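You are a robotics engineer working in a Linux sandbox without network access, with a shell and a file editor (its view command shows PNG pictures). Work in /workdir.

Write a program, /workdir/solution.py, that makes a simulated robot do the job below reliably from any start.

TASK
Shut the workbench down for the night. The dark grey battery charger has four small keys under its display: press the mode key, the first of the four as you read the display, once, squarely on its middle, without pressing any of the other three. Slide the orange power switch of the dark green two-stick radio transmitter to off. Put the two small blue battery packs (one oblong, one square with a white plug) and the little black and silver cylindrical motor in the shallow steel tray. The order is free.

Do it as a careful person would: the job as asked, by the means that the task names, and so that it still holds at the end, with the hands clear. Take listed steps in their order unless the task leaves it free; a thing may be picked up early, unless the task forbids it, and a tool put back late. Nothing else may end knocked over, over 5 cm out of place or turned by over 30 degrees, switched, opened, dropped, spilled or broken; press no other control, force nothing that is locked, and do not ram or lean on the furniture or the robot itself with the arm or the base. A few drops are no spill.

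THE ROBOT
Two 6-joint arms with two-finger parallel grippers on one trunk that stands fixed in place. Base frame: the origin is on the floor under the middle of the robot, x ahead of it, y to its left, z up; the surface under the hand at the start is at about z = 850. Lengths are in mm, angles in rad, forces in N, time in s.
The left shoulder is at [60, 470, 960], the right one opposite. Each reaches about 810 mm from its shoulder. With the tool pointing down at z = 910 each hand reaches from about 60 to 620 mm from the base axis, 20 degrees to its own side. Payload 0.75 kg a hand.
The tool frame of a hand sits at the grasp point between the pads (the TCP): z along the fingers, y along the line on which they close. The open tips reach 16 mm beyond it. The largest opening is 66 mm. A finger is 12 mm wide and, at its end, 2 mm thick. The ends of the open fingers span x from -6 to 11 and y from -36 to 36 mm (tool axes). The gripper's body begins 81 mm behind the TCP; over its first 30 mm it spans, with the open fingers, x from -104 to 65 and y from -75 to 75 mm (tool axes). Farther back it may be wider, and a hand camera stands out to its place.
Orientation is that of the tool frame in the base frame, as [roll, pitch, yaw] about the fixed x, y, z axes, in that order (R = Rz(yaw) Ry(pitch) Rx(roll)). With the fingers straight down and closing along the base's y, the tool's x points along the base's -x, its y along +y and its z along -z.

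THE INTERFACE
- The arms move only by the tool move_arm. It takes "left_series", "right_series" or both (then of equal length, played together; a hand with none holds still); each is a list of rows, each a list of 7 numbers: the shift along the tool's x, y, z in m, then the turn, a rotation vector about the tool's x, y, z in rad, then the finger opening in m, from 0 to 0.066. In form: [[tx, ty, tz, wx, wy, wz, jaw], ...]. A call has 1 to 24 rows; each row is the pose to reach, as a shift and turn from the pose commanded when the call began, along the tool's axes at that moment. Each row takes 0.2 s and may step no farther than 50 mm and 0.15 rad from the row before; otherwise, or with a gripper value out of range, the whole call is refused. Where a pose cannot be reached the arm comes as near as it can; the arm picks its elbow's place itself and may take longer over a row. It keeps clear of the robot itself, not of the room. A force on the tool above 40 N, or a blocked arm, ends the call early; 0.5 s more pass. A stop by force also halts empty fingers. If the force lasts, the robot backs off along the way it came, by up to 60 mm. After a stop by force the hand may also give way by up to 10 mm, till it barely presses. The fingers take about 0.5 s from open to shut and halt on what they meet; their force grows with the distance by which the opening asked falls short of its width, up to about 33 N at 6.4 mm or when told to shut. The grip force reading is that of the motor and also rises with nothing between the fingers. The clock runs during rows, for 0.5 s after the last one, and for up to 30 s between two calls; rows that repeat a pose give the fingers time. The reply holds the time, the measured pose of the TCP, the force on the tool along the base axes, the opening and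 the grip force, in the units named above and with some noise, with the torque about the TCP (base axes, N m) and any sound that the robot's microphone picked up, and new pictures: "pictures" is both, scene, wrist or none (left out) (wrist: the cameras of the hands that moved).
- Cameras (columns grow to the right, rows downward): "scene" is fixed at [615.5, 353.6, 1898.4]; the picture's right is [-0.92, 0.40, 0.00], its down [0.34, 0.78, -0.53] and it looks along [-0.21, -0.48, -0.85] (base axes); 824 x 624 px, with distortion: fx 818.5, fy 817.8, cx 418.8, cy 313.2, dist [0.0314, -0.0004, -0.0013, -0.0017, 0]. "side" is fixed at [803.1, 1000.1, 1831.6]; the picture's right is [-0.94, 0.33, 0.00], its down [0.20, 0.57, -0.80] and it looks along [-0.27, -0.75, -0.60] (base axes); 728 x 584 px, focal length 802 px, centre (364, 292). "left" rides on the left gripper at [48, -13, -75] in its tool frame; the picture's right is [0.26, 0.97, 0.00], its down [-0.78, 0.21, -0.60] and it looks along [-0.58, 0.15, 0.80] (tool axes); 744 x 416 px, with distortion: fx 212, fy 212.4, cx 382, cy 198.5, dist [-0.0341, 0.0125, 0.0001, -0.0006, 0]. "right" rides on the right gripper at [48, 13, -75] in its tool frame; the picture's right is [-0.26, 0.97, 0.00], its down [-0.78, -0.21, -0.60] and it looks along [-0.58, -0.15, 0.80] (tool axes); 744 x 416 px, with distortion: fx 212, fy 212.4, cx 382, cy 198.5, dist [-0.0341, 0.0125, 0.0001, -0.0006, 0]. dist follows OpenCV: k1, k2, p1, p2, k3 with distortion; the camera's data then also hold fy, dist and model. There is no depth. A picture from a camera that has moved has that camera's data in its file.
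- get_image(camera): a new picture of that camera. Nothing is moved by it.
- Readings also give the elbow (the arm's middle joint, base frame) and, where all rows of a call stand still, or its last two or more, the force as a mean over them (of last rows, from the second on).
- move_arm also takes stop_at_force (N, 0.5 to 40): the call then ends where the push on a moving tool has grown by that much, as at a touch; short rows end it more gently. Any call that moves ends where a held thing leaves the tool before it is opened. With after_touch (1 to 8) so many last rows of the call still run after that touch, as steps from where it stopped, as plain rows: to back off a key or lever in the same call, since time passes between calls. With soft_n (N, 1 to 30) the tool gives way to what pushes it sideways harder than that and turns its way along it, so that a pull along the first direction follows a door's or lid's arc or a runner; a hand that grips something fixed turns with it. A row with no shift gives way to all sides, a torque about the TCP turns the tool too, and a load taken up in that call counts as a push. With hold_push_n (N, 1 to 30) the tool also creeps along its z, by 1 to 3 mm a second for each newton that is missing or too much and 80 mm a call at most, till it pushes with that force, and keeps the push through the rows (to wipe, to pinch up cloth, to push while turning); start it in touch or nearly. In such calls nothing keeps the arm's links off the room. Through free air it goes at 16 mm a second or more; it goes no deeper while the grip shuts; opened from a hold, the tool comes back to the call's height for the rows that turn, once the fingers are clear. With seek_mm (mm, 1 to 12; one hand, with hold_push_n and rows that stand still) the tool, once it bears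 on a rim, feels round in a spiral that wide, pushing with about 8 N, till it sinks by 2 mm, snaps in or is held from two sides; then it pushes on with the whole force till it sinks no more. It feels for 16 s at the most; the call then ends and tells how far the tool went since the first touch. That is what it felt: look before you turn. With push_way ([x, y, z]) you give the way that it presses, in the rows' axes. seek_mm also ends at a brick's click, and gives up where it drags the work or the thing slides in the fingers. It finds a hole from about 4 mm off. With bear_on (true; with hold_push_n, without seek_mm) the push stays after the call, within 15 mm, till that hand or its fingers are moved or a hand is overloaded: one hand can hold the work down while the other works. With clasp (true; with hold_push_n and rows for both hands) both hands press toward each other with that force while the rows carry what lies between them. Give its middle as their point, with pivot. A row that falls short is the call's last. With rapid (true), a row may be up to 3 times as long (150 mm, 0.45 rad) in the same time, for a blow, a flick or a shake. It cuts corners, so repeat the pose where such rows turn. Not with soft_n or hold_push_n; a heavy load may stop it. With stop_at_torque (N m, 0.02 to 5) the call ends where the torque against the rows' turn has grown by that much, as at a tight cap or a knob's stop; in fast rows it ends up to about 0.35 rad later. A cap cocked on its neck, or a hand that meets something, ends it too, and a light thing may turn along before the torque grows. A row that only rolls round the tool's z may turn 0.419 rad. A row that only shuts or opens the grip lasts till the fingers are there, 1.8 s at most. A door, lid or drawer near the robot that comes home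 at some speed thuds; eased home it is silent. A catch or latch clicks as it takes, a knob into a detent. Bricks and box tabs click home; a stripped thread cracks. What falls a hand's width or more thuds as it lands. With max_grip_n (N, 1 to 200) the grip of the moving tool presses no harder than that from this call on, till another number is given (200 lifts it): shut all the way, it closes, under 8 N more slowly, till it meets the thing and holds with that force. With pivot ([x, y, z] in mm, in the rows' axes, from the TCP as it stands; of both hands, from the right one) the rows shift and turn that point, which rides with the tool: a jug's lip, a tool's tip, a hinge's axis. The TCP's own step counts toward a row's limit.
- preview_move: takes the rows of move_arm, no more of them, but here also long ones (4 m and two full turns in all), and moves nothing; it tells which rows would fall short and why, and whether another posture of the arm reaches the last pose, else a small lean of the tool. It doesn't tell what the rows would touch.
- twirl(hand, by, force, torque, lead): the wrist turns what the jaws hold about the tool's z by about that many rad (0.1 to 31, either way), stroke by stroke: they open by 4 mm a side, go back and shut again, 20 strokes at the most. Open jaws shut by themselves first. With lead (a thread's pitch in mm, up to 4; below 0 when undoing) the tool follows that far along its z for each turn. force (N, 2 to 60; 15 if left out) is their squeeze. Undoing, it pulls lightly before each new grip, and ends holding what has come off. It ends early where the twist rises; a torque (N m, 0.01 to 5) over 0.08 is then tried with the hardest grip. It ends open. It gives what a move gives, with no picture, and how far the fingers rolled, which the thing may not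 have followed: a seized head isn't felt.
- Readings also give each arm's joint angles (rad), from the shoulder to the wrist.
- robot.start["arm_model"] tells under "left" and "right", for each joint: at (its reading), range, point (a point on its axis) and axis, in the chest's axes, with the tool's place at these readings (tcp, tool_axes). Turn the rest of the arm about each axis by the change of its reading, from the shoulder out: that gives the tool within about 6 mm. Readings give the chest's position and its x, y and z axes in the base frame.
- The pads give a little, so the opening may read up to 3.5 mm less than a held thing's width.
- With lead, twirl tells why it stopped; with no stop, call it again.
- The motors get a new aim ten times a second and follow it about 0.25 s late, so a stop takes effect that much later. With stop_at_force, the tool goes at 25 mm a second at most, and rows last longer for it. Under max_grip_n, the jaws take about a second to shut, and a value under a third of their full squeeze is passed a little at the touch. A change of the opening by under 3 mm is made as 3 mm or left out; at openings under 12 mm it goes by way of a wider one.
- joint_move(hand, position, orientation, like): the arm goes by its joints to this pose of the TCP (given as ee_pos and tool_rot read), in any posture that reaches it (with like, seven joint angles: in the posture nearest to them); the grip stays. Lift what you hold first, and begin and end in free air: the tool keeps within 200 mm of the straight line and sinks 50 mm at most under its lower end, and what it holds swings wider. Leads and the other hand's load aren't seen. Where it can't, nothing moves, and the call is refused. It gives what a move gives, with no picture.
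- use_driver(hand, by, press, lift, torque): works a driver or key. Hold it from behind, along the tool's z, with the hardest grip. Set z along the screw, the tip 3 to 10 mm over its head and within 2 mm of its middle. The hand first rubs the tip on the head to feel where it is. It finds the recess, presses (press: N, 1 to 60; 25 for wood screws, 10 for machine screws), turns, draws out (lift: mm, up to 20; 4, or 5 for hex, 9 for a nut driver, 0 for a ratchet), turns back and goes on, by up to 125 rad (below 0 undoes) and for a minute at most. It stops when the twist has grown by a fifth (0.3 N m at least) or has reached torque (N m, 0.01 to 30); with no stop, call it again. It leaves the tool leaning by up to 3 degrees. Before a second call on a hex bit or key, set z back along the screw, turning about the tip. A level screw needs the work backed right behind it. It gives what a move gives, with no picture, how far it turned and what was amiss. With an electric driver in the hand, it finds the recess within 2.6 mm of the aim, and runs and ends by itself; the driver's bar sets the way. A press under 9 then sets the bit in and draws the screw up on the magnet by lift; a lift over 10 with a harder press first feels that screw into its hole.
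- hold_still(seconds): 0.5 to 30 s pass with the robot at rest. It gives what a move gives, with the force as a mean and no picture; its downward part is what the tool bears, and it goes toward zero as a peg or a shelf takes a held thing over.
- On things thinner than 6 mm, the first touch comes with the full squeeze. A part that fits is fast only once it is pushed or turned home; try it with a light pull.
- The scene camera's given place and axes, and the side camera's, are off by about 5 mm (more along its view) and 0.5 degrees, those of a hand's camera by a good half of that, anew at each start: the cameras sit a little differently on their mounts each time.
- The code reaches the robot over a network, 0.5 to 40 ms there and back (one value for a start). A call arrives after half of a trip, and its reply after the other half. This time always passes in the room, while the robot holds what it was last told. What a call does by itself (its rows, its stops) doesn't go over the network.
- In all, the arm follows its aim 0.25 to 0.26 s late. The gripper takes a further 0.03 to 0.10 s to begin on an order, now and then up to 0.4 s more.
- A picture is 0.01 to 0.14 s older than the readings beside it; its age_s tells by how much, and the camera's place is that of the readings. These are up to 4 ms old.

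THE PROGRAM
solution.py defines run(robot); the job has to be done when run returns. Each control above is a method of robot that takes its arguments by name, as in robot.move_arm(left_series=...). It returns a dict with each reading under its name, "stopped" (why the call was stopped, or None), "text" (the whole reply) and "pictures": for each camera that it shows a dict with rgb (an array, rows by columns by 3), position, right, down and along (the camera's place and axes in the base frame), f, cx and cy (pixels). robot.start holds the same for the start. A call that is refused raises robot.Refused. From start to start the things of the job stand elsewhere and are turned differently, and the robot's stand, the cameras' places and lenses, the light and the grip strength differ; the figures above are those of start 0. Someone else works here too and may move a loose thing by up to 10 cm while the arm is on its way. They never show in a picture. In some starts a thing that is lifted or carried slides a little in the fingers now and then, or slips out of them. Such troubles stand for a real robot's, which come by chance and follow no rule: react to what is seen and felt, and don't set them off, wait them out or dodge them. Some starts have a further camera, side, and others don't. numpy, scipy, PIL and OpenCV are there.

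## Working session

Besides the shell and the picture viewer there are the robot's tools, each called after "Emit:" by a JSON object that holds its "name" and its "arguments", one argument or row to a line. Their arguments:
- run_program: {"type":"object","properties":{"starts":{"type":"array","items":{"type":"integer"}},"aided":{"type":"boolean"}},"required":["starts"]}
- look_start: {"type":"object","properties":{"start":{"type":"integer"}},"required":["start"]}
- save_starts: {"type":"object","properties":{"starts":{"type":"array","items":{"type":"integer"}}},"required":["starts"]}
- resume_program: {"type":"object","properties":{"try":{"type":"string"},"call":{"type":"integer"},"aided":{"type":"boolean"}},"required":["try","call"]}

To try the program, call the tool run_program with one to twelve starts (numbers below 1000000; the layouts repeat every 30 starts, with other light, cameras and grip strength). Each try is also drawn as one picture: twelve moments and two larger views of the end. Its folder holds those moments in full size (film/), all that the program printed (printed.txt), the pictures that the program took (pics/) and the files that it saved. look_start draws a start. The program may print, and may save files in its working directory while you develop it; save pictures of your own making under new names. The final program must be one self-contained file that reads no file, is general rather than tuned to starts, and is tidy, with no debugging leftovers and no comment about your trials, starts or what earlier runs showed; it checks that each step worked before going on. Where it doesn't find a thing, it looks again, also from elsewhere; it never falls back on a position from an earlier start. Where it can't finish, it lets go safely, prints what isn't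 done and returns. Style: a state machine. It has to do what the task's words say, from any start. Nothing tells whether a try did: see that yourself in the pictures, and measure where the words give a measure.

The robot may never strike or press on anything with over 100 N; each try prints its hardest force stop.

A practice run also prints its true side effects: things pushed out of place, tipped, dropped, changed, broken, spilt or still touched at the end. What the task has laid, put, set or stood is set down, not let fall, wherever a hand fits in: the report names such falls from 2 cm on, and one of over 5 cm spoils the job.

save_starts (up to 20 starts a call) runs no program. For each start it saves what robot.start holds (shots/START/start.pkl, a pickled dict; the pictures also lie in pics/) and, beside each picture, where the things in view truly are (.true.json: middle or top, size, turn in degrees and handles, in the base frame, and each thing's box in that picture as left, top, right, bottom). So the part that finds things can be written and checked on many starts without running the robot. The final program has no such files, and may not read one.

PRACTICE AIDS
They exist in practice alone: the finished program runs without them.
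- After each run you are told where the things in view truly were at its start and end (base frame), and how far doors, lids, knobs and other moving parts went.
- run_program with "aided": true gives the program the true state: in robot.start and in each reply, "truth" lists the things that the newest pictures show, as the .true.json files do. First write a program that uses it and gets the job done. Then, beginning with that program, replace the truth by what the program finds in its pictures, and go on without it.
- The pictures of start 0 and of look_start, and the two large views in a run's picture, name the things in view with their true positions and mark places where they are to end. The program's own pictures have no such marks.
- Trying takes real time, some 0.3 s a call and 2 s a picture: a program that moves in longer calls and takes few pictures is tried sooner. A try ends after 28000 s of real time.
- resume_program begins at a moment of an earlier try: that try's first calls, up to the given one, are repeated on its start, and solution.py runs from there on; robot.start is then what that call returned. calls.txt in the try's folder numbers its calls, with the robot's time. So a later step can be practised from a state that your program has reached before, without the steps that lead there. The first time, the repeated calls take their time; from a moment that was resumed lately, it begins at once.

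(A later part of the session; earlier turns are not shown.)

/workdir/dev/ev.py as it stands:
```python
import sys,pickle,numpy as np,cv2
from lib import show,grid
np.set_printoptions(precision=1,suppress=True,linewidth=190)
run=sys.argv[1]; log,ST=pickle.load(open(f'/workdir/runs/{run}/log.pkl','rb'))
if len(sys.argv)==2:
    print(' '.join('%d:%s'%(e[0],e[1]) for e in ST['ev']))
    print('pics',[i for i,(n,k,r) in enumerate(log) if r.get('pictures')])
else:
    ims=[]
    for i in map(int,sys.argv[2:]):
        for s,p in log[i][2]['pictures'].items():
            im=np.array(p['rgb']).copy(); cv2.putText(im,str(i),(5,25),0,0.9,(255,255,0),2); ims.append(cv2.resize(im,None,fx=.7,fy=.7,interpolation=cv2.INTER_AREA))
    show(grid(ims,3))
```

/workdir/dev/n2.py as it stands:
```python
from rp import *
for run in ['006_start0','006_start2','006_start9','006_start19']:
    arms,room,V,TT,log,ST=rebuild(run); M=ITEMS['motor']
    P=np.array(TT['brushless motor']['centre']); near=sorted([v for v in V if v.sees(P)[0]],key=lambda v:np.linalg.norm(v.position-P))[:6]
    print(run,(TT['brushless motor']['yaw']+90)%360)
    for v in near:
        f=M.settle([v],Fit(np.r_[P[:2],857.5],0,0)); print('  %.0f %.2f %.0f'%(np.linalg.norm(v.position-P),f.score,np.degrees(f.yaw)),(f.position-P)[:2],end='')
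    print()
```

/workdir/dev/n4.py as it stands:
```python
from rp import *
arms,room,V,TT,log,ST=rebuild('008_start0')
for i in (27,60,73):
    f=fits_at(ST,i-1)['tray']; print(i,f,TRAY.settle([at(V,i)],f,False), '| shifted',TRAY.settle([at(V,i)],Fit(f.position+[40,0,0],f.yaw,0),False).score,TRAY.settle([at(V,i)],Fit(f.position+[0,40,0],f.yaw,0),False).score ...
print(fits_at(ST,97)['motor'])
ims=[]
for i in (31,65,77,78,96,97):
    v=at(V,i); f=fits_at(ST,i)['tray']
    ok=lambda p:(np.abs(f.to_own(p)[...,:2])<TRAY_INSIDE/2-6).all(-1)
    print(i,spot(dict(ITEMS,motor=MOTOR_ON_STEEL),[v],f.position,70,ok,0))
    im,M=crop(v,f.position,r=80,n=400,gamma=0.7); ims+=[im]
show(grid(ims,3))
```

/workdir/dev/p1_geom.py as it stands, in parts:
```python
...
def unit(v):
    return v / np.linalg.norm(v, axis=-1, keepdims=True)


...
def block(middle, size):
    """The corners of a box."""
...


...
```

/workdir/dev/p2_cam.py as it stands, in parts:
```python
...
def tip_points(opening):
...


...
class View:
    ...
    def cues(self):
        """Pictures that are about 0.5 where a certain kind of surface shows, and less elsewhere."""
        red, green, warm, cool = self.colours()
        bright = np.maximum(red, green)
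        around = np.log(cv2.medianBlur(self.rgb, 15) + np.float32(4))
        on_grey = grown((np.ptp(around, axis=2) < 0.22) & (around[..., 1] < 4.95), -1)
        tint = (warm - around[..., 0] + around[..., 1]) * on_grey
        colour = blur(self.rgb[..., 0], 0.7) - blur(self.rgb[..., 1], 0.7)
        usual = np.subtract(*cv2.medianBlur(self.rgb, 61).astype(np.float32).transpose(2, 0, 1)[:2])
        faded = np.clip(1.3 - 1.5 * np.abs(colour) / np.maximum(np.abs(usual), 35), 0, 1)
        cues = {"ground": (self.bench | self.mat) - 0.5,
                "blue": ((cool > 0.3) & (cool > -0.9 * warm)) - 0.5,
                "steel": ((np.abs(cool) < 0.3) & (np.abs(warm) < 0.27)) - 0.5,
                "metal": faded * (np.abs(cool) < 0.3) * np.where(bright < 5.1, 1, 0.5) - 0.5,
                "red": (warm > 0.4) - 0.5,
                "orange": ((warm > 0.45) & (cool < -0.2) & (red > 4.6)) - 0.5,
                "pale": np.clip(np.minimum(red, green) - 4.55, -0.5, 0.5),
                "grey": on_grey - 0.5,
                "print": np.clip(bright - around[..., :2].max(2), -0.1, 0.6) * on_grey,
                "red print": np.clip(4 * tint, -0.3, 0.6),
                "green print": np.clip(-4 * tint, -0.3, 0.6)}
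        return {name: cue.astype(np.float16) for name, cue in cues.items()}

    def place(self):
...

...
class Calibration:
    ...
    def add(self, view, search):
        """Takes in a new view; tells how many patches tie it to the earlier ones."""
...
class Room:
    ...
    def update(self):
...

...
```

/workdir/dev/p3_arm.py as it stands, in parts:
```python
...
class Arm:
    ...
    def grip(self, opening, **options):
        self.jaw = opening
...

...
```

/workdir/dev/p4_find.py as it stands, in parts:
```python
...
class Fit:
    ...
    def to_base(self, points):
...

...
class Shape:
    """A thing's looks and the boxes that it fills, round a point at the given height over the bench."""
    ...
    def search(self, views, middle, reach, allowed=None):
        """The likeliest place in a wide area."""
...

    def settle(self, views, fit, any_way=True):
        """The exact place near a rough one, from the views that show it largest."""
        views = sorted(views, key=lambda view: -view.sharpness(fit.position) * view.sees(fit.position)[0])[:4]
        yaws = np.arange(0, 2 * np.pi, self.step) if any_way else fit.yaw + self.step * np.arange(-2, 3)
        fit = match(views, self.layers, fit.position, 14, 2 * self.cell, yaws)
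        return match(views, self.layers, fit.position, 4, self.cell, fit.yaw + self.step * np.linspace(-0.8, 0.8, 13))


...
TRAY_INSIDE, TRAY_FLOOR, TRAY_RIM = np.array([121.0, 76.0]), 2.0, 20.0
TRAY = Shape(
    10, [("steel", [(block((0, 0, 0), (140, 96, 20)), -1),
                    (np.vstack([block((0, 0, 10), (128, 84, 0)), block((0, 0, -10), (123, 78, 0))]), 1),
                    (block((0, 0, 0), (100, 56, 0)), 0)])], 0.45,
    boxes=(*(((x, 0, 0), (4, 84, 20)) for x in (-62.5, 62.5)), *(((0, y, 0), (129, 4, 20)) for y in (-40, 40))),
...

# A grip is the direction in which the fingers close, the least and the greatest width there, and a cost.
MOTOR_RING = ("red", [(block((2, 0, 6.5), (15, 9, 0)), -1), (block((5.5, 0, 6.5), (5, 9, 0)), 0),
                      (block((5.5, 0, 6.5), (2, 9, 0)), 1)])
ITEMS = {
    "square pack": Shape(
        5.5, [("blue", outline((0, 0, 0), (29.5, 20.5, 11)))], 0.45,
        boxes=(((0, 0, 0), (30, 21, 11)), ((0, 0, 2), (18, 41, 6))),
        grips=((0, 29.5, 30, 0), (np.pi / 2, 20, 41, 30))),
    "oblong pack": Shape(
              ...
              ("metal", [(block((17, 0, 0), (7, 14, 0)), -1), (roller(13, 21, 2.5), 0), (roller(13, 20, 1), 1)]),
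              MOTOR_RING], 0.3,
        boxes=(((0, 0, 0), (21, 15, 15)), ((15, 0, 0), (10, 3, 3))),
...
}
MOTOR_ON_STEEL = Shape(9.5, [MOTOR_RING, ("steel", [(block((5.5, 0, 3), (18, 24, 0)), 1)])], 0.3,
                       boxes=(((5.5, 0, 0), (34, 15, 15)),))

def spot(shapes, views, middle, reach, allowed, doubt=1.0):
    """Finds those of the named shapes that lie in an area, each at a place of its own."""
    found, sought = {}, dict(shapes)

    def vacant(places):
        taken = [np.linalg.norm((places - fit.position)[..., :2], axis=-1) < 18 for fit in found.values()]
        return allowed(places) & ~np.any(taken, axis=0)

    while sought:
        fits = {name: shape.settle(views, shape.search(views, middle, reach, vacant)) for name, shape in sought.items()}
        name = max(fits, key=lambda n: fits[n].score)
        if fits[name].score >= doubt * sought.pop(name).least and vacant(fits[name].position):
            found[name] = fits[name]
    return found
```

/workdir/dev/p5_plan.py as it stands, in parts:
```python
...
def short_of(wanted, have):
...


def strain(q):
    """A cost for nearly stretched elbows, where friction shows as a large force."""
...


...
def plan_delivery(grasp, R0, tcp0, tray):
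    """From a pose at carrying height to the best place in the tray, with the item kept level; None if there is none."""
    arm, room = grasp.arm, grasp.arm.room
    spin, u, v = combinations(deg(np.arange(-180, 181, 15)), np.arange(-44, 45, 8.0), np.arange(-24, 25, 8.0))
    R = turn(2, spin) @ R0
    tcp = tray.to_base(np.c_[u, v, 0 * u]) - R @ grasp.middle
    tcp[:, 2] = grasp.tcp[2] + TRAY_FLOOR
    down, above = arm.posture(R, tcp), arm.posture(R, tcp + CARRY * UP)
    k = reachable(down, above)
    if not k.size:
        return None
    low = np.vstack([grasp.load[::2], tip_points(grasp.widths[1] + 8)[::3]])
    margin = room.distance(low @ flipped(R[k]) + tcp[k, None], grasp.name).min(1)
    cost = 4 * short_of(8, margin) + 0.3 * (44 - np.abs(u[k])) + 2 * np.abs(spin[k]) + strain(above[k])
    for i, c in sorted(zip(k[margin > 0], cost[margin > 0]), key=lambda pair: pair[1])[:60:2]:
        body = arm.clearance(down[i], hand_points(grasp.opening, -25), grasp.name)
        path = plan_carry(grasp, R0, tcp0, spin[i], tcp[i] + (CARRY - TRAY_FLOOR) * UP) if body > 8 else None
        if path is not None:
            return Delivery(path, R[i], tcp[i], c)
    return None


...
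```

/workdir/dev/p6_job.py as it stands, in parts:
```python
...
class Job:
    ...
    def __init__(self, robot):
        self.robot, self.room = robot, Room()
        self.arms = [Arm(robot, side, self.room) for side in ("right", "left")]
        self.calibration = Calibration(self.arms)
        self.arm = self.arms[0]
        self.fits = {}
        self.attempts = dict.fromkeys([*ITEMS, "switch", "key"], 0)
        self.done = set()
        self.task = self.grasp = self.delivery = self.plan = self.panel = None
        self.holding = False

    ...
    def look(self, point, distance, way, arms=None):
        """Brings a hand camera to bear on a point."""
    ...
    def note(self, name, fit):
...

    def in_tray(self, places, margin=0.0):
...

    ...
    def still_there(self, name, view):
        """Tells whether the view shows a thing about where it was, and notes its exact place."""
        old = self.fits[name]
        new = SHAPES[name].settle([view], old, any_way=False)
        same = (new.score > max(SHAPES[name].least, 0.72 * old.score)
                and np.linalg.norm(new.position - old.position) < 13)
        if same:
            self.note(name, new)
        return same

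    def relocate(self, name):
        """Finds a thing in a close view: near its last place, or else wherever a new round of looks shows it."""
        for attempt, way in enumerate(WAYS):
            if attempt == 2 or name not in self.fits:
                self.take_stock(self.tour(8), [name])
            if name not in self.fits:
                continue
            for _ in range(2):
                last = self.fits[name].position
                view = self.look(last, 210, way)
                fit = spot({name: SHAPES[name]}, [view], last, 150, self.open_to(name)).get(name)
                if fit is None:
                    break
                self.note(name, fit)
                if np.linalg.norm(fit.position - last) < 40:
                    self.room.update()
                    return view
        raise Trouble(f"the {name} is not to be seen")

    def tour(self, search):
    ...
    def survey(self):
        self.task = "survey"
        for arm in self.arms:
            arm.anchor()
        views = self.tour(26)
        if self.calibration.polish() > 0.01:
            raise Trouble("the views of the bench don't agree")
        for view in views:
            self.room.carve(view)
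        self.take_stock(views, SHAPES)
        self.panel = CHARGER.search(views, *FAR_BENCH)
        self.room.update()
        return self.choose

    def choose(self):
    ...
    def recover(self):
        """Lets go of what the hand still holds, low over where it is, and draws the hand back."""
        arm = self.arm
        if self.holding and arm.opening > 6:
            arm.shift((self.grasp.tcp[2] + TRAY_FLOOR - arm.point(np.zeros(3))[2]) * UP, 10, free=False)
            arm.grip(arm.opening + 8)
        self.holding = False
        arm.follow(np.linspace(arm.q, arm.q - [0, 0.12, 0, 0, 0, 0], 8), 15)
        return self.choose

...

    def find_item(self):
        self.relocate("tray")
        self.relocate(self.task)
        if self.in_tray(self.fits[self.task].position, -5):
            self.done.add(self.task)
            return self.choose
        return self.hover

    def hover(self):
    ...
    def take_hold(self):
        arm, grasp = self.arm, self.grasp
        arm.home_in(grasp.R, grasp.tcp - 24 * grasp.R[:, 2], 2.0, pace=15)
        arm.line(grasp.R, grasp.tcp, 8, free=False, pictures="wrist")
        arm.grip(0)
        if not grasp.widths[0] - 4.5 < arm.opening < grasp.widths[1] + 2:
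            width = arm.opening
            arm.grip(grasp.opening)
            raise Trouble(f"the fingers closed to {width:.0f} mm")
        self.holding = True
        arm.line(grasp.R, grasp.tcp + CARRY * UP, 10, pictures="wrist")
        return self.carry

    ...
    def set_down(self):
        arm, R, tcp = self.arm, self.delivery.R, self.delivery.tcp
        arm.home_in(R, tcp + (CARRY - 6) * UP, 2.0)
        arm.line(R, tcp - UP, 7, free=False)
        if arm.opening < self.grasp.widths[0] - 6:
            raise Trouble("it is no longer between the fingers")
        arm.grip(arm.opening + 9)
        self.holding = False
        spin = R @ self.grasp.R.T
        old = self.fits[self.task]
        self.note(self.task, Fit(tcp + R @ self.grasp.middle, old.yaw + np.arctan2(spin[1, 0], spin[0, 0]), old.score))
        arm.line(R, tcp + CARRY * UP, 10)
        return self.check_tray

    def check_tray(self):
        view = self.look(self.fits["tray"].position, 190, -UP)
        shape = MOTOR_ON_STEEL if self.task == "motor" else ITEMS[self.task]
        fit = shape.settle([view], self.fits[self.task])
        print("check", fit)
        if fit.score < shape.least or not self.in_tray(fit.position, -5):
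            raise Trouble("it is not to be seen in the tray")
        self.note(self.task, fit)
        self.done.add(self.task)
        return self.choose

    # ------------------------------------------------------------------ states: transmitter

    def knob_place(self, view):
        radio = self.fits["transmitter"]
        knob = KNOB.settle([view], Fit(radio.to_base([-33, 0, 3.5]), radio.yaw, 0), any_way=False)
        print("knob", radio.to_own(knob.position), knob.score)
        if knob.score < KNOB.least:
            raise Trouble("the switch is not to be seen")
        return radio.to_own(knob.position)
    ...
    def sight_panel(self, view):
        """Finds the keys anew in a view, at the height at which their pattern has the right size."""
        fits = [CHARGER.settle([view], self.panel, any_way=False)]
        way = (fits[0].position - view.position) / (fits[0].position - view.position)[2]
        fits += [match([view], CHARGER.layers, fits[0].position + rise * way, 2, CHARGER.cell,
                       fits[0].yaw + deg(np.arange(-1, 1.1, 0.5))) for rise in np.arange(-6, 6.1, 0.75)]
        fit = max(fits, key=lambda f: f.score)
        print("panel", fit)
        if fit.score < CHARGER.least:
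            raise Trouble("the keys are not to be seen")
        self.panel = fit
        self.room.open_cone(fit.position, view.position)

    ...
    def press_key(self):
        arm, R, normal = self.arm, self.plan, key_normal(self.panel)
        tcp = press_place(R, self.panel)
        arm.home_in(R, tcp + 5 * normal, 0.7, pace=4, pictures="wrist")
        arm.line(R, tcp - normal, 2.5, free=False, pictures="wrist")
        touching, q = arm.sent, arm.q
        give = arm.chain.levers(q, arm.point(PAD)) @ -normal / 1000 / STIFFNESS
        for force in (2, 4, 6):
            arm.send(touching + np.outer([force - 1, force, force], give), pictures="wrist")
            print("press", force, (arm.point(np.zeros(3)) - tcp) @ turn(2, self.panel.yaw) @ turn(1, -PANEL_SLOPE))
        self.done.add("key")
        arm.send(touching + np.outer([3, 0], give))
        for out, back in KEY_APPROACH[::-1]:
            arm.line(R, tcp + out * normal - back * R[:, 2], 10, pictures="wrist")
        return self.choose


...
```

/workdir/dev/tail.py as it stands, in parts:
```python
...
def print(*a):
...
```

View /workdir/dev/out/z.png

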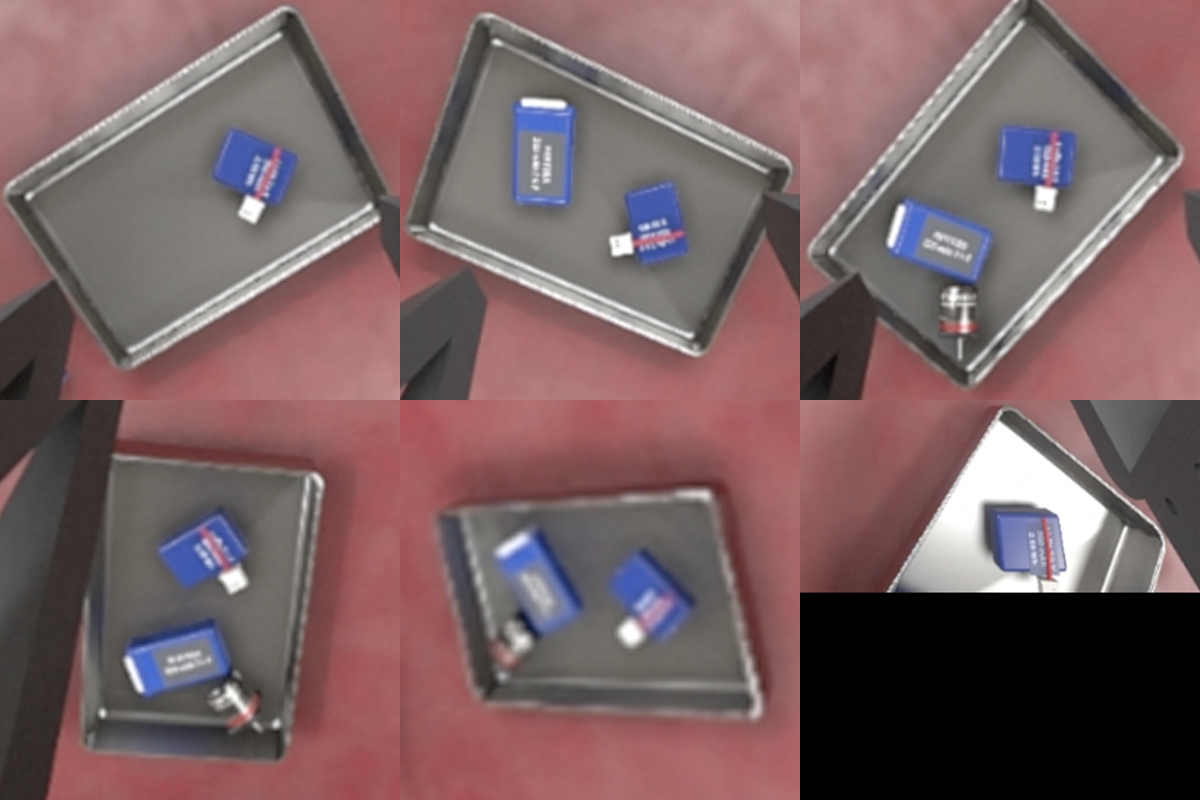

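```bash
cd /workdir/dev; python - <<'E'
s=open('p2_cam.py').read()
s=s.replace('''"red": (warm > 0.4) - 0.5,''','''"red": np.clip(2 * warm, 0, 1) - 0.5,''')
open('p2_cam.py','w').write(s)
s=open('p4_find.py').read()
i=s.index('MOTOR_RING = '); j=s.index('ITEMS = {')
s=s[:i]+s[j:]
s=s.replace('''# A grip is the direction''','''
def motor_ring(x):
    return "red", [(block((x - 2, 0, 6.5), (13, 9, 0)), -1), (block((x, 0, 6.5), (5, 9, 0)), 0),
                   (block((x, 0, 6.5), (2, 9, 0)), 1)]


# A grip is the direction''')
s=s.replace("              MOTOR_RING], 0.3,","              motor_ring(5.5)], 0.4,")
i=s.index('MOTOR_ON_STEEL = '); j=s.index('def spot(')
s=s[:i]+'''# On the tray's steel, the motor stands out by its red ring alone.
IN_TRAY = {**ITEMS, "motor": Shape(
    9.5, [motor_ring(0), ("steel", [(block((0, 0, 3), (16, 24, 0)), 1), (block((0, 0, 5), (6, 16, 0)), 0)])], 0.35,
    boxes=(((0, 0, 0), (32, 16, 15)),))}


'''+s[j:]
s=s.replace("def settle(self, views, fit, any_way=True):","def settle(self, views, fit, any_way=False, allowed=None):")
s=s.replace("14, 2 * self.cell, yaws)","14, 2 * self.cell, yaws, allowed)")
s=s.replace("fit.yaw + self.step * np.linspace(-0.8, 0.8, 13))","fit.yaw + self.step * np.linspace(-0.8, 0.8, 13),\n                     allowed)")
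s=s.replace("fits = {name: shape.settle(views, shape.search(views, middle, reach, vacant)) for name, shape in sought.items()}","fits = {name: shape.settle(views, shape.search(views, middle, reach, vacant), True, vacant)\n                for name, shape in sought.items()}")
s=s.replace(" * sought.pop(name).least and vacant(fits[name].position):"," * sought.pop(name).least:")
s=s.replace("axis=-1) < 18 for fit","axis=-1) < 16 for fit")
s=s.replace('''20.0
TRAY = Shape(''','''20.0
TRAY = Shape(''').replace("(100, 56, 0)), 0)])], 0.45,","(100, 56, 0)), 0)])], 0.6,")
open('p4_find.py','w').write(s)
E
sed -i 's/dict(ITEMS,motor=MOTOR_ON_STEEL)/IN_TRAY/' n4.py; python n4.py; python n2.py
```

```text
27 [ 420.8 -163.2  860. ] 89 0.85 [ 420.8 -164.   860. ] 89 0.96 | shifted 0.103285 0.46267053
60 [ 421.5 -163.2  860. ] 89 0.81 [ 420.8 -164.   860. ] 90 0.93 | shifted 0.44584927 0.510072
73 [ 420.8 -164.   860. ] 89 0.85 [ 420.  -163.2  860. ] 88 0.94 | shifted 0.21564648 0.7001671
[ 615.5 -301.5  857.5] 137 0.34
31 {'square pack': [ 420.2 -188.8  855.5] 37 0.82, 'oblong pack': [ 430.2 -176.2  855. ] 58 0.40, 'motor': [ 450.2 -196.8  859.5] 190 0.17}
65 {'oblong pack': [ 428.2 -136.   855. ] 199 0.89, 'square pack': [ 421.2 -188.5  855.5] 38 0.81, 'motor': [ 448.8 -218.   859.5] 323 0.36}
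77 {'oblong pack': [ 428.8 -135.5  855. ] 199 0.85, 'square pack': [ 420.8 -186.5  855.5] 36 0.82, 'motor': [ 403.2 -112.   859.5] 304 0.61}
78 {'square pack': [ 421.2 -184.5  855.5] 36 0.87, 'oblong pack': [ 429.2 -133.   855. ] 199 0.86, 'motor': [ 395.8 -122.   859.5] 167 0.59}
96 {'square pack': [ 420.8 -184.5  855.5] 43 0.82, 'oblong pack': [ 427.8 -133.5  855. ] 199 0.76, 'motor': [ 399.8 -112.5  859.5] 322 0.40}
97 {'oblong pack': [ 416.  -187.2  855. ] 219 0.54, 'motor': [ 414.  -213.8  859.5] 242 0.74, 'square pack': [ 430.5 -180.2  855.5] 30 0.44}
006_start0 175.0
  173 0.40 -11 [-12.5  -5. ]  201 0.40 -17 [-12.5  -4. ]  211 0.36 -11 [-12.   -4.5]  212 0.42 -13 [-13.  -5.]  362 0.39 -19 [-13.  -4.]  370 0.22 -19 [-11.5  -4.5]
006_start2 105.0
  165 0.26 36 [1. 6.]  196 0.15 42 [5.5 7.5]  385 0.15 42 [ 5. -1.]  397 0.10 40 [0. 6.]  416 0.12 -11 [ 4. -5.]  433 0.10 -8 [ 4. -3.]
006_start9 295.0
  171 0.31 -21 [-2.  0.]  199 0.27 -42 [-6.  -4.5]  359 0.24 -10 [1.5 2. ]  362 0.27 -34 [-0.5  0. ]  378 0.27 -30 [ 0.  -0.5]  401 0.24 -26 [ 0. -1.]
006_start19 101.0
  175 0.25 42 [0. 6.]  201 0.21 42 [4.5 1.5]  256 0.24 36 [5. 2.]  335 0.17 42 [5. 2.]  394 0.17 34 [4.5 0.5]  400 0.12 -38 [ 2.5 -1.5]
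```

```bash
cd /workdir/dev; sed -i 's/(block((0, 0, 5), (6, 16, 0)), 0)\])\], 0.35/(block((0, 0, 5), (6, 16, 0)), 0)])], 0.42/' p4_find.py; python - <<'E'
s=open('p5_plan.py').read()
s=s.replace("np.arange(-44, 45, 8.0), np.arange(-24, 25, 8.0))","np.arange(-42, 43, 6.0), np.arange(-24, 25, 6.0))")
s=s.replace('''    tcp = tray.to_base(np.c_[u, v, 0 * u]) - R @ grasp.middle
''','''    place = tray.to_base(np.c_[u, v, 0 * u])
    tcp = place - R @ grasp.middle
''')
s=s.replace("tip_points(grasp.widths[1] + 8)[::3]])","tip_points(grasp.widths[1] + 6)[::3]])")
s=s.replace('''    cost = 4 * short_of(8, margin) + 0.3 * (44 - np.abs(u[k])) + 2 * np.abs(spin[k]) + strain(above[k])
''','''    kept = tray.position + 16 * unit((arm.chain.shoulder - tray.position) * [1, 0, 0])
    crowding = 0.25 * short_of(50, np.linalg.norm(place[k] - kept, axis=1)) * (grasp.name != "motor")
    cost = 4 * short_of(5, margin) + 0.3 * short_of(12, margin) + crowding + 1.5 * np.abs(spin[k]) + strain(above[k])
''')
open('p5_plan.py','w').write(s)
s=open('p6_job.py').read()
s=s.replace(", any_way=False)",")")
s=s.replace("        self.done = set()\n","        self.done, self.carried = set(), set()\n")
s=s.replace('''    def find_item(self):
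        self.relocate("tray")
        self.relocate(self.task)
        if self.in_tray(self.fits[self.task].position, -5):
            self.done.add(self.task)
            return self.choose
        return self.hover
''','''    def check_tray(self):
        """Looks where the tray stands, and which of the things that the hand has carried lie in it."""
        view = self.relocate("tray")
        found = spot({name: IN_TRAY[name] for name in self.carried}, [view], self.fits["tray"].position, 70,
                     lambda places: self.in_tray(places, -6))
        print("in tray", found)
        for name, fit in found.items():
            self.fits[name] = fit
            self.room.note(name, fit, IN_TRAY[name].boxes)
        self.done = (self.done - self.carried) | set(found)
        return self.choose

    def find_item(self):
        self.relocate(self.task)
        return self.hover
''')
i=s.index('    def check_tray(self):\n        view = self.look('); j=s.index('    # ------------------------------------------------------------------ states: transmitter')
s=s[:i]+s[j:]
s=s.replace('''        self.room.update()
        return self.choose

    def choose''','''        self.room.update()
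        return self.check_tray

    def choose''')
s=s.replace('''        self.holding = True
''','''        self.holding = True
        self.carried.add(self.task)
''')
s=s.replace("arm.grip(arm.opening + 9)","arm.grip(arm.opening + 8)")
s=s.replace('''8), 15)
        return self.choose''','''8), 15)
        return self.check_tray if self.task in ITEMS else self.choose''')
s=s.replace('''        if same:
''','''        print(name, "%.2f -> %.2f" % (old.score, new.score), (new.position - old.position)[:2]) if not same or new.score < 0.9 * old.score or np.linalg.norm(new.position - old.position) > 3 else 0
        if same:
''')
s=s.replace('''        for force in (2, 4, 6):
''','''        for force in (2,):
''').replace("np.outer([3, 0], give)","np.outer([1, 0], give)")
s=s.replace('''        print("panel", fit)\n''','')
open('p6_job.py','w').write(s)
E
./mk
```

```text
(no output)
```

Emit:
{"name": "run_program", "arguments": {
  "starts": [2,19,21,25],
  "aided": true
}}

```text
start 2: the program ran to its end; ended at 308 s after 100 calls; force stops 0; side effects: none; picture: runs/009_start2/film.png
truly, at the start (base frame, mm): charger mode key middle [758.0, -262.0, 883.0], slid to -0.0 (shut 0.0, open 1.0); radio power switch middle [406.0, 2.0, 892.0], slid to 10.0 (shut 0.0, open 10.0); flat battery pack middle [323.0, -234.0, 856.0], turned -21.0 degrees; steel parts tray top [420.0, -228.0, 852.0], turned -90.0 degrees; small battery pack middle [262.0, -201.0, 855.0], turned 31.0 degrees; brushless motor middle [526.0, -359.0, 858.0], turned 15.0 degrees; charger minus key middle [761.0, -280.0, 883.0], slid to -0.0 (shut 0.0, open 1.0); charger plus key middle [764.0, -298.0, 883.0], slid to -0.0 (shut 0.0, open 1.0); charger start key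 middle [766.0, -316.0, 883.0], slid to -0.0 (shut 0.0, open 1.0); steering tie rod middle [566.0, -383.0, 957.0], turned to -0.0 degrees (shut 0.0, open 30.0); front right wheel middle [581.0, -330.0, 966.0], turned to -0.0 degrees (shut 0.0, open 360.0); right steering knuckle middle [581.0, -341.0, 963.0], turned to 0.0 degrees (shut 0.0, open 28.0); steel parts tray middle [420.0, -228.0, 860.0], turned -90.0 degrees; left steering knuckle middle [581.0, -422.0, 941.0], turned to 0.0 degrees (shut 0.0, open 28.0); front left wheel middle [581.0, -432.0, 938.0], turned to -0.0 degrees (shut 0.0, open 360.0); cream pack balance plug middle [656.0, -326.0, 988.0], turned -35.0 degrees
truly, at the end (base frame, mm): charger mode key middle [758.0, -262.0, 883.0], slid to -0.0 (shut 0.0, open 1.0); radio power switch middle [394.0, 3.0, 892.0], slid to -0.0 (shut 0.0, open 10.0); flat battery pack middle [425.0, -255.0, 858.0], turned 10.0 degrees; steel parts tray top [420.0, -228.0, 852.0], turned -90.0 degrees; small battery pack middle [413.0, -194.0, 857.0], turned -58.0 degrees; brushless motor middle [394.0, -235.0, 860.0], turned -90.0 degrees; charger minus key middle [761.0, -280.0, 883.0], slid to -0.0 (shut 0.0, open 1.0); charger plus key middle [763.0, -298.0, 883.0], slid to -0.0 (shut 0.0, open 1.0); charger start key middle [766.0, -316.0, 883.0], slid to -0.0 (shut 0.0, open 1.0); front left wheel middle [581.0, -432.0, 938.0], turned to -0.0 degrees (shut 0.0, open 360.0); steering tie rod middle [566.0, -383.0, 957.0], turned to -0.0 degrees (shut 0.0, open 30.0); left steering knuckle middle [581.0, -422.0, 941.0], turned to 0.0 degrees (shut 0.0, open 28.0); steering servo arm middle [573.0, -384.0, 962.0], turned to 0.0 degrees (shut 0.0, open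 30.0); charge lead socket middle [594.0, -534.0, 857.0], turned 49.0 degrees
truly, parts that move: charger mode key slides from 0 (shut) to 1 (open) mm: -0 at the start, -0 to -0 on the way, -0 at the end; radio power switch slides from 0 (shut) to 10 (open) mm: 10 at the start, -0 to 10 on the way, -0 at the end; charger minus key slides from 0 (shut) to 1 (open) mm: -0 at the start, -0 to -0 on the way, -0 at the end; charger plus key slides from 0 (shut) to 1 (open) mm: -0 at the start, -0 to -0 on the way, -0 at the end; charger start key slides from 0 (shut) to 1 (open) mm: -0 at the start, -0 to -0 on the way, -0 at the end; steering tie rod turns from 0 (shut) to 30 (open) degrees: -0 at the start, -0 to -0 on the way, -0 at the end; front right wheel turns from 0 (shut) to 360 (open) degrees: -0 at the start, -0 to -0 on the way, -0 at the end; right steering knuckle turns from 0 (shut) to 28 (open) degrees: 0 at the start, 0 to 0 on the way, 0 at the end
[20] in tray {}
[36] in tray {'square pack': [ 432.8 -259.   855.5] 9 0.80}
[48] in tray {'oblong pack': [ 418.5 -195.5  855. ] 302 0.89, 'square pack': [ 432.  -259.   855.5] 11 0.83}
[65] in tray {'oblong pack': [ 419.  -192.8  855. ] 302 0.90, 'square pack': [ 432.5 -259.2  855.5] 9 0.82, 'motor': [ 405.5 -235.2  859.5] 178 0.66}
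[66] knob [-28.2  -0.2   3.5] 0.86641794
[76] slide [-1.   1.4 -0.3]
[79] knob [-38.2   0.1   3.5] 0.8956558
[84] press cost 59.09178192123093
[94] press 2 [ 0.4  0.9 -0.5]
[100] The workbench is shut down.
[100] cpu 85

start 19: the program ran to its end; ended at 337 s after 108 calls; force stops 0; side effects: none; picture: runs/009_start19/film.png
truly, at the start (base frame, mm): charger mode key middle [759.0, -362.0, 883.0], slid to -0.0 (shut 0.0, open 1.0); radio power switch middle [406.0, 116.0, 892.0], slid to 10.0 (shut 0.0, open 10.0); flat battery pack middle [310.0, -54.0, 856.0], turned -15.0 degrees; steel parts tray top [420.0, -114.0, 852.0], turned -90.0 degrees; small battery pack middle [276.0, 1.0, 855.0], turned 169.0 degrees; brushless motor middle [503.0, -187.0, 858.0], turned 11.0 degrees; charger minus key middle [761.0, -380.0, 883.0], slid to -0.0 (shut 0.0, open 1.0); charger plus key middle [764.0, -398.0, 883.0], slid to -0.0 (shut 0.0, open 1.0); charger start key middle [766.0, -415.0, 883.0], slid to -0.0 (shut 0.0, open 1.0); steering stick middle [434.0, 70.0, 913.0], turned to 0.0 degrees (shut 0.0, open 25.0); throttle stick middle [434.0, 162.0, 913.0], turned to -0.0 degrees (shut 0.0, open 25.0); radio transmitter middle [434.0, 116.0, 869.0], turned -90.0 degrees; steel parts tray middle [420.0, -114.0, 860.0], turned -90.0 degrees; cleaning brush middle [580.0, 186.0, 867.0], turned -10.0 degrees; front left wheel middle [581.0, -532.0, 938.0], turned to -0.0 degrees (shut 0.0, open 360.0); steering tie rod middle [566.0, -482.0, 957.0], turned to -0.0 degrees (shut 0.0, open 30.0)
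truly, at the end (base frame, mm): charger mode key middle [759.0, -362.0, 883.0], slid to -0.0 (shut 0.0, open 1.0); radio power switch middle [388.0, 117.0, 892.0], slid to -0.0 (shut 0.0, open 10.0); flat battery pack middle [414.0, -139.0, 858.0], turned -1.0 degrees; steel parts tray top [420.0, -114.0, 852.0], turned -90.0 degrees; small battery pack middle [428.0, -78.0, 857.0], turned 169.0 degrees; brushless motor middle [438.0, -114.0, 860.0], turned 74.0 degrees; charger minus key middle [761.0, -380.0, 883.0], slid to -0.0 (shut 0.0, open 1.0); charger plus key middle [764.0, -398.0, 883.0], slid to -0.0 (shut 0.0, open 1.0); charger start key middle [766.0, -415.0, 883.0], slid to -0.0 (shut 0.0, open 1.0); steering tie rod middle [566.0, -482.0, 957.0], turned to -0.0 degrees (shut 0.0, open 30.0); front left wheel middle [581.0, -532.0, 938.0], turned to -0.0 degrees (shut 0.0, open 360.0); left steering knuckle middle [581.0, -522.0, 941.0], turned to 0.0 degrees (shut 0.0, open 28.0); right steering knuckle middle [581.0, -440.0, 963.0], turned to 0.0 degrees (shut 0.0, open 28.0); front right wheel middle [581.0, -430.0, 966.0], turned to -0.0 degrees (shut 0.0, open 360.0); charge lead socket middle [594.0, -634.0, 857.0], turned 49.0 degrees; motor lead middle [593.0, -587.0, 856.0], turned -90.0 degrees
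truly, parts that move: charger mode key slides from 0 (shut) to 1 (open) mm: -0 at the start, -0 to 1.2 on the way, -0 at the end; radio power switch slides from 0 (shut) to 10 (open) mm: 10 at the start, -0 to 10 on the way, -0 at the end; charger minus key slides from 0 (shut) to 1 (open) mm: -0 at the start, -0 to -0 on the way, -0 at the end; charger plus key slides from 0 (shut) to 1 (open) mm: -0 at the start, -0 to -0 on the way, -0 at the end; charger start key slides from 0 (shut) to 1 (open) mm: -0 at the start, -0 to -0 on the way, -0 at the end; steering stick turns from 0 (shut) to 25 (open) degrees: 0 at the start, 0 to 0 on the way, 0 at the end; throttle stick turns from 0 (shut) to 25 (open) degrees: -0 at the start, -0 to -0 on the way, -0 at the end; front left wheel turns from 0 (shut) to 360 (open) degrees: -0 at the start, -0 to -0 on the way, -0 at the end
[20] in tray {}
[34] in tray {'square pack': [ 415.8 -144.2  855.5] -2 0.78}
[48] in tray {'oblong pack': [430.5 -75.8 855. ] 169 0.84, 'square pack': [ 416.5 -142.8  855.5] 0 0.79}
[61] in tray {'oblong pack': [430. -76. 855.] 171 0.85, 'square pack': [ 416.  -143.5  855.5] 0 0.79, 'motor': [ 435.  -111.   859.5] 343 0.63}
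[62] knob [-28.2   0.    3.5] 0.88260466
[70] slide [-1.6  1.3 -2.3]
[73] knob [-37.    0.    3.5] 0.87411267
[80] slide [-3.   1.5  1.4]
[83] knob [-38.5   0.    3.5] 0.88657933
[87] key: the keys are not to be seen
[91] press cost 44.73766812094395
[102] heard: click
[102] press 2 [ 0.7  2.7 -3.4]
[104] heard: click, click
[108] The workbench is shut down.
[108] cpu 96

start 21: the program ran to its end; ended at 284 s after 88 calls; force stops 0; side effects: none; picture: runs/009_start21/film.png
truly, at the start (base frame, mm): charger mode key middle [759.0, -212.0, 883.0], slid to -0.0 (shut 0.0, open 1.0); radio power switch middle [498.0, 230.0, 892.0], slid to 10.0 (shut 0.0, open 10.0); flat battery pack middle [363.0, 24.0, 856.0], turned 5.0 degrees; steel parts tray top [512.0, 0.0, 852.0], turned -90.0 degrees; small battery pack middle [433.0, 54.0, 855.0], turned 123.0 degrees; brushless motor middle [488.0, -192.0, 858.0], turned 122.0 degrees; charger minus key middle [761.0, -230.0, 883.0], slid to -0.0 (shut 0.0, open 1.0); charger plus key middle [764.0, -248.0, 883.0], slid to -0.0 (shut 0.0, open 1.0); charger start key middle [766.0, -265.0, 883.0], slid to -0.0 (shut 0.0, open 1.0); steering stick middle [526.0, 184.0, 913.0], turned to 0.0 degrees (shut 0.0, open 25.0); radio transmitter middle [526.0, 230.0, 869.0], turned -90.0 degrees; throttle stick middle [526.0, 276.0, 913.0], turned to -0.0 degrees (shut 0.0, open 25.0); steel parts tray middle [512.0, 0.0, 860.0], turned -90.0 degrees; front left wheel middle [581.0, -382.0, 938.0], turned to -0.0 degrees (shut 0.0, open 360.0)
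truly, at the end (base frame, mm): charger mode key middle [759.0, -212.0, 883.0], slid to -0.0 (shut 0.0, open 1.0); radio power switch middle [486.0, 231.0, 892.0], slid to -0.0 (shut 0.0, open 10.0); flat battery pack middle [503.0, 31.0, 858.0], turned 35.0 degrees; steel parts tray top [512.0, 0.0, 852.0], turned -90.0 degrees; small battery pack middle [519.0, -25.0, 857.0], turned 123.0 degrees; brushless motor middle [492.0, -35.0, 860.0], turned -11.0 degrees; charger minus key middle [761.0, -230.0, 883.0], slid to -0.0 (shut 0.0, open 1.0); charger plus key middle [764.0, -248.0, 883.0], slid to -0.0 (shut 0.0, open 1.0); charger start key middle [766.0, -265.0, 883.0], slid to -0.0 (shut 0.0, open 1.0); steering stick middle [524.0, 184.0, 913.0], turned to 0.0 degrees (shut 0.0, open 25.0); radio transmitter middle [523.0, 230.0, 869.0], turned -90.0 degrees; steel parts tray middle [512.0, 0.0, 860.0], turned -90.0 degrees; throttle stick middle [524.0, 276.0, 913.0], turned to 0.0 degrees (shut 0.0, open 25.0); cleaning brush middle [672.0, 300.0, 867.0], turned -10.0 degrees; sponge middle [802.0, 300.0, 866.0]; large battery pack middle [790.0, -89.0, 863.0], turned 118.0 degrees
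truly, parts that move: charger mode key slides from 0 (shut) to 1 (open) mm: -0 at the start, -0 to -0 on the way, -0 at the end; radio power switch slides from 0 (shut) to 10 (open) mm: 10 at the start, -0 to 10 on the way, -0 at the end; charger minus key slides from 0 (shut) to 1 (open) mm: -0 at the start, -0 to -0 on the way, -0 at the end; charger plus key slides from 0 (shut) to 1 (open) mm: -0 at the start, -0 to -0 on the way, -0 at the end; charger start key slides from 0 (shut) to 1 (open) mm: -0 at the start, -0 to -0 on the way, -0 at the end; steering stick turns from 0 (shut) to 25 (open) degrees: 0 at the start, 0 to 0 on the way, 0 at the end; throttle stick turns from 0 (shut) to 25 (open) degrees: -0 at the start, -0 to -0 on the way, 0 at the end; front left wheel turns from 0 (shut) to 360 (open) degrees: -0 at the start, -0 to -0 on the way, -0 at the end
[20] in tray {}
[37] in tray {'square pack': [510.5  21.5 855.5] 32 0.80}
[51] in tray {'oblong pack': [524.  -32.2 855. ] 122 0.88, 'square pack': [510.5  21.2 855.5] 34 0.81}
[63] tray 0.85 -> 0.82 [0.8 3.8]
[68] in tray {'oblong pack': [523.2 -30.2 855. ] 122 0.88, 'square pack': [511.2  22.8 855.5] 34 0.79, 'motor': [493.8 -33.8 859.5] 257 0.56}
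[71] knob [-28.2  -0.4   3.5] 0.89394414
[77] slide [-1.4  2.2 -2.4]
[80] knob [-38.2  -0.1   3.5] 0.8765114
[82] key: the keys are not to be seen
[85] key: the keys are not to be seen
[88] key: the keys are not to be seen
[88] Traceback (most recent call last):
  File "solution.py", line 1413, in run
    try: j.run()
         ~~~~~^^
  File "solution.py", line 1056, in run
    state = state()
  File "solution.py", line 1406, in g
    if STATE['n']>MAXREC: raise KeyError('dev abort')
                          ^^^^^^^^^^^^^^^^^^^^^^^^^^^
KeyError: 'dev abort'

[88] cpu 97

start 25: the program ran to its end; ended at 307 s after 89 calls; force stops 0; side effects: motor tipped; picture: runs/009_start25/film.png
truly, at the start (base frame, mm): charger mode key middle [759.0, -212.0, 883.0], slid to -0.0 (shut 0.0, open 1.0); radio power switch middle [406.0, 287.0, 892.0], slid to 10.0 (shut 0.0, open 10.0); flat battery pack middle [264.0, 76.0, 856.0], turned 46.0 degrees; steel parts tray top [420.0, 57.0, 852.0], turned -90.0 degrees; small battery pack middle [300.0, 200.0, 855.0], turned -150.0 degrees; brushless motor middle [518.0, -55.0, 858.0], turned 137.0 degrees; charger minus key middle [761.0, -230.0, 883.0], slid to -0.0 (shut 0.0, open 1.0); charger plus key middle [764.0, -248.0, 883.0], slid to -0.0 (shut 0.0, open 1.0); charger start key middle [766.0, -265.0, 883.0], slid to -0.0 (shut 0.0, open 1.0); steering stick middle [434.0, 241.0, 913.0], turned to 0.0 degrees (shut 0.0, open 25.0); throttle stick middle [434.0, 333.0, 913.0], turned to -0.0 degrees (shut 0.0, open 25.0); radio transmitter middle [434.0, 287.0, 869.0], turned -90.0 degrees; steel parts tray middle [420.0, 57.0, 860.0], turned -90.0 degrees; charge lead socket middle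 [594.0, -484.0, 857.0], turned 49.0 degrees; front left wheel middle [581.0, -382.0, 938.0], turned to -0.0 degrees (shut 0.0, open 360.0); bald tyre middle [550.0, -900.0, 861.0]
truly, at the end (base frame, mm): charger mode key middle [759.0, -212.0, 883.0], slid to -0.0 (shut 0.0, open 1.0); radio power switch middle [392.0, 287.0, 892.0], slid to -0.0 (shut 0.0, open 10.0); flat battery pack middle [429.0, 96.0, 858.0], turned -58.0 degrees; steel parts tray top [420.0, 57.0, 852.0], turned -90.0 degrees; small battery pack middle [426.0, 45.0, 857.0], turned -173.0 degrees; brushless motor middle [407.0, 69.0, 861.0], turned 158.0 degrees; charger minus key middle [761.0, -230.0, 883.0], slid to -0.0 (shut 0.0, open 1.0); charger plus key middle [764.0, -248.0, 883.0], slid to -0.0 (shut 0.0, open 1.0); charger start key middle [766.0, -265.0, 883.0], slid to -0.0 (shut 0.0, open 1.0); cream pack plug middle [690.0, -258.0, 1009.0], turned 96.0 degrees; battery strap middle [675.0, -268.0, 1003.0], turned to 180.0 degrees (shut 0.0, open 180.0); cream pack balance plug middle [656.0, -276.0, 988.0], turned -35.0 degrees; balance wire middle [661.0, -289.0, 995.0]; pack wire middle [685.0, -285.0, 1002.0]; balance wire middle [664.0, -291.0, 996.0]; balance wire middle [660.0, -293.0, 996.0]
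truly, parts that move: charger mode key slides from 0 (shut) to 1 (open) mm: -0 at the start, -0 to -0 on the way, -0 at the end; radio power switch slides from 0 (shut) to 10 (open) mm: 10 at the start, -0 to 10 on the way, -0 at the end; charger minus key slides from 0 (shut) to 1 (open) mm: -0 at the start, -0 to -0 on the way, -0 at the end; charger plus key slides from 0 (shut) to 1 (open) mm: -0 at the start, -0 to -0 on the way, -0 at the end; charger start key slides from 0 (shut) to 1 (open) mm: -0 at the start, -0 to -0 on the way, -0 at the end; steering stick turns from 0 (shut) to 25 (open) degrees: 0 at the start, 0 to 0 on the way, 0 at the end; throttle stick turns from 0 (shut) to 25 (open) degrees: -0 at the start, -0 to -0 on the way, -0 at the end; front left wheel turns from 0 (shut) to 360 (open) degrees: -0 at the start, -0 to -0 on the way, -0 at the end
[20] in tray {}
[35] in tray {'square pack': [431.8  93.  855.5] 120 0.82}
[38] oblong pack 0.80 -> 0.12 [ 18. -17.]
[38] oblong pack: it is no longer where it was
[40] in tray {'square pack': [431.8  93.  855.5] 122 0.79}
[53] in tray {'oblong pack': [431.5  44.2 855. ] 186 0.89, 'square pack': [432.   93.2 855.5] 122 0.80}
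[69] in tray {'oblong pack': [432.5  44.5 855. ] 186 0.86, 'square pack': [431.5  93.5 855.5] 122 0.85, 'motor': [410.   66.5 859.5] 58 0.63}
[72] knob [-28.8   0.2   3.5] 0.8337184
[78] slide [-3.  -1.1 -0.5]
[81] knob [-38.2  -0.3   3.5] 0.8596692
[85] key: the keys are not to be seen
[89] key: the keys are not to be seen
[89] Traceback (most recent call last):
  File "solution.py", line 1413, in run
    try: j.run()
         ~~~~~^^
  File "solution.py", line 1056, in run
    state = state()
  File "solution.py", line 1406, in g
    if STATE['n']>MAXREC: raise KeyError('dev abort')
                          ^^^^^^^^^^^^^^^^^^^^^^^^^^^
KeyError: 'dev abort'

[89] cpu 82
```

```bash
cd /workdir/dev; for r in 2 19 21 25; do python ev.py 009_start$r; done; python ev.py 009_start25 56 58 60 62 63 64 69 84 85
```

```text
0:survey 19:check_tray 20:choose 20:find_item 21:hover 22:take_hold 28:carry 29:set_down 35:check_tray 36:choose 36:find_item 37:hover 38:take_hold 42:carry 43:set_down 47:check_tray 48:choose 48:find_item 50:hover 53:take_hold 59:carry 60:set_down 64:check_tray 65:choose 65:find_switch 67:slide_switch 78:choose 78:find_switch 79:choose 79:find_key 84:aim_at_key 89:press_key 98:choose 98:finish
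pics [0, 4, 5, 6, 7, 8, 9, 10, 13, 14, 15, 16, 17, 18, 19, 20, 21, 22, 26, 28, 29, 36, 37, 38, 40, 42, 43, 48, 50, 53, 57, 59, 60, 65, 66, 69, 74, 75, 76, 79, 82, 83, 84, 86, 87, 88, 89, 90, 91, 92, 93, 94, 96, 97, 98]
0:survey 19:check_tray 20:choose 20:find_item 21:hover 22:take_hold 28:carry 29:set_down 33:check_tray 34:choose 34:find_item 35:hover 37:take_hold 42:carry 43:set_down 47:check_tray 48:choose 48:find_item 49:hover 50:take_hold 54:carry 55:set_down 60:check_tray 61:choose 61:find_switch 64:slide_switch 72:choose 72:find_switch 73:slide_switch 82:choose 82:find_switch 83:choose 83:find_key 87:recover 88:choose 88:find_key 91:aim_at_key 97:press_key 106:choose 106:finish
pics [0, 4, 5, 6, 7, 8, 9, 10, 13, 14, 15, 16, 17, 18, 19, 20, 21, 22, 26, 28, 29, 34, 35, 37, 40, 42, 43, 48, 49, 50, 52, 54, 55, 61, 62, 66, 69, 70, 73, 74, 77, 78, 79, 80, 83, 86, 87, 89, 90, 91, 93, 94, 95, 96, 97, 98, 99, 100, 101, 102, 104, 105, 106]
0:survey 19:check_tray 20:choose 20:find_item 21:hover 25:take_hold 29:carry 30:set_down 36:check_tray 37:choose 37:find_item 38:hover 39:take_hold 43:carry 44:set_down 50:check_tray 51:choose 51:find_item 55:hover 56:take_hold 62:carry 63:set_down 67:check_tray 68:choose 68:find_switch 71:slide_switch 79:choose 79:find_switch 80:choose 80:find_key 82:recover 83:choose 83:find_key 85:recover 86:choose 86:find_key 88:recover
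pics [0, 4, 5, 6, 7, 8, 9, 10, 13, 14, 15, 16, 17, 18, 19, 20, 21, 25, 27, 29, 30, 37, 38, 39, 41, 43, 44, 51, 55, 56, 60, 62, 63, 68, 71, 72, 76, 77, 80, 81, 82, 84, 85, 87, 88]
0:survey 19:check_tray 20:choose 20:find_item 21:hover 24:take_hold 29:carry 30:set_down 34:check_tray 35:choose 35:find_item 36:hover 38:recover 39:check_tray 40:choose 40:find_item 42:hover 43:take_hold 47:carry 48:set_down 52:check_tray 53:choose 53:find_item 55:hover 56:take_hold 62:carry 63:set_down 68:check_tray 69:choose 69:find_switch 72:slide_switch 80:choose 80:find_switch 81:choose 81:find_key 85:recover 86:choose 86:find_key 89:recover
pics [0, 4, 5, 6, 7, 8, 9, 10, 13, 14, 15, 16, 17, 18, 19, 20, 21, 24, 27, 29, 30, 35, 36, 38, 40, 41, 42, 43, 45, 47, 48, 53, 55, 56, 60, 62, 63, 69, 72, 73, 76, 77, 78, 81, 83, 84, 85, 87, 88, 89]
```

```bash
cd /workdir/dev; python ev.py 009_start25 38 56 60 62 63 69 83 84 85
```

```text
(no output)
```

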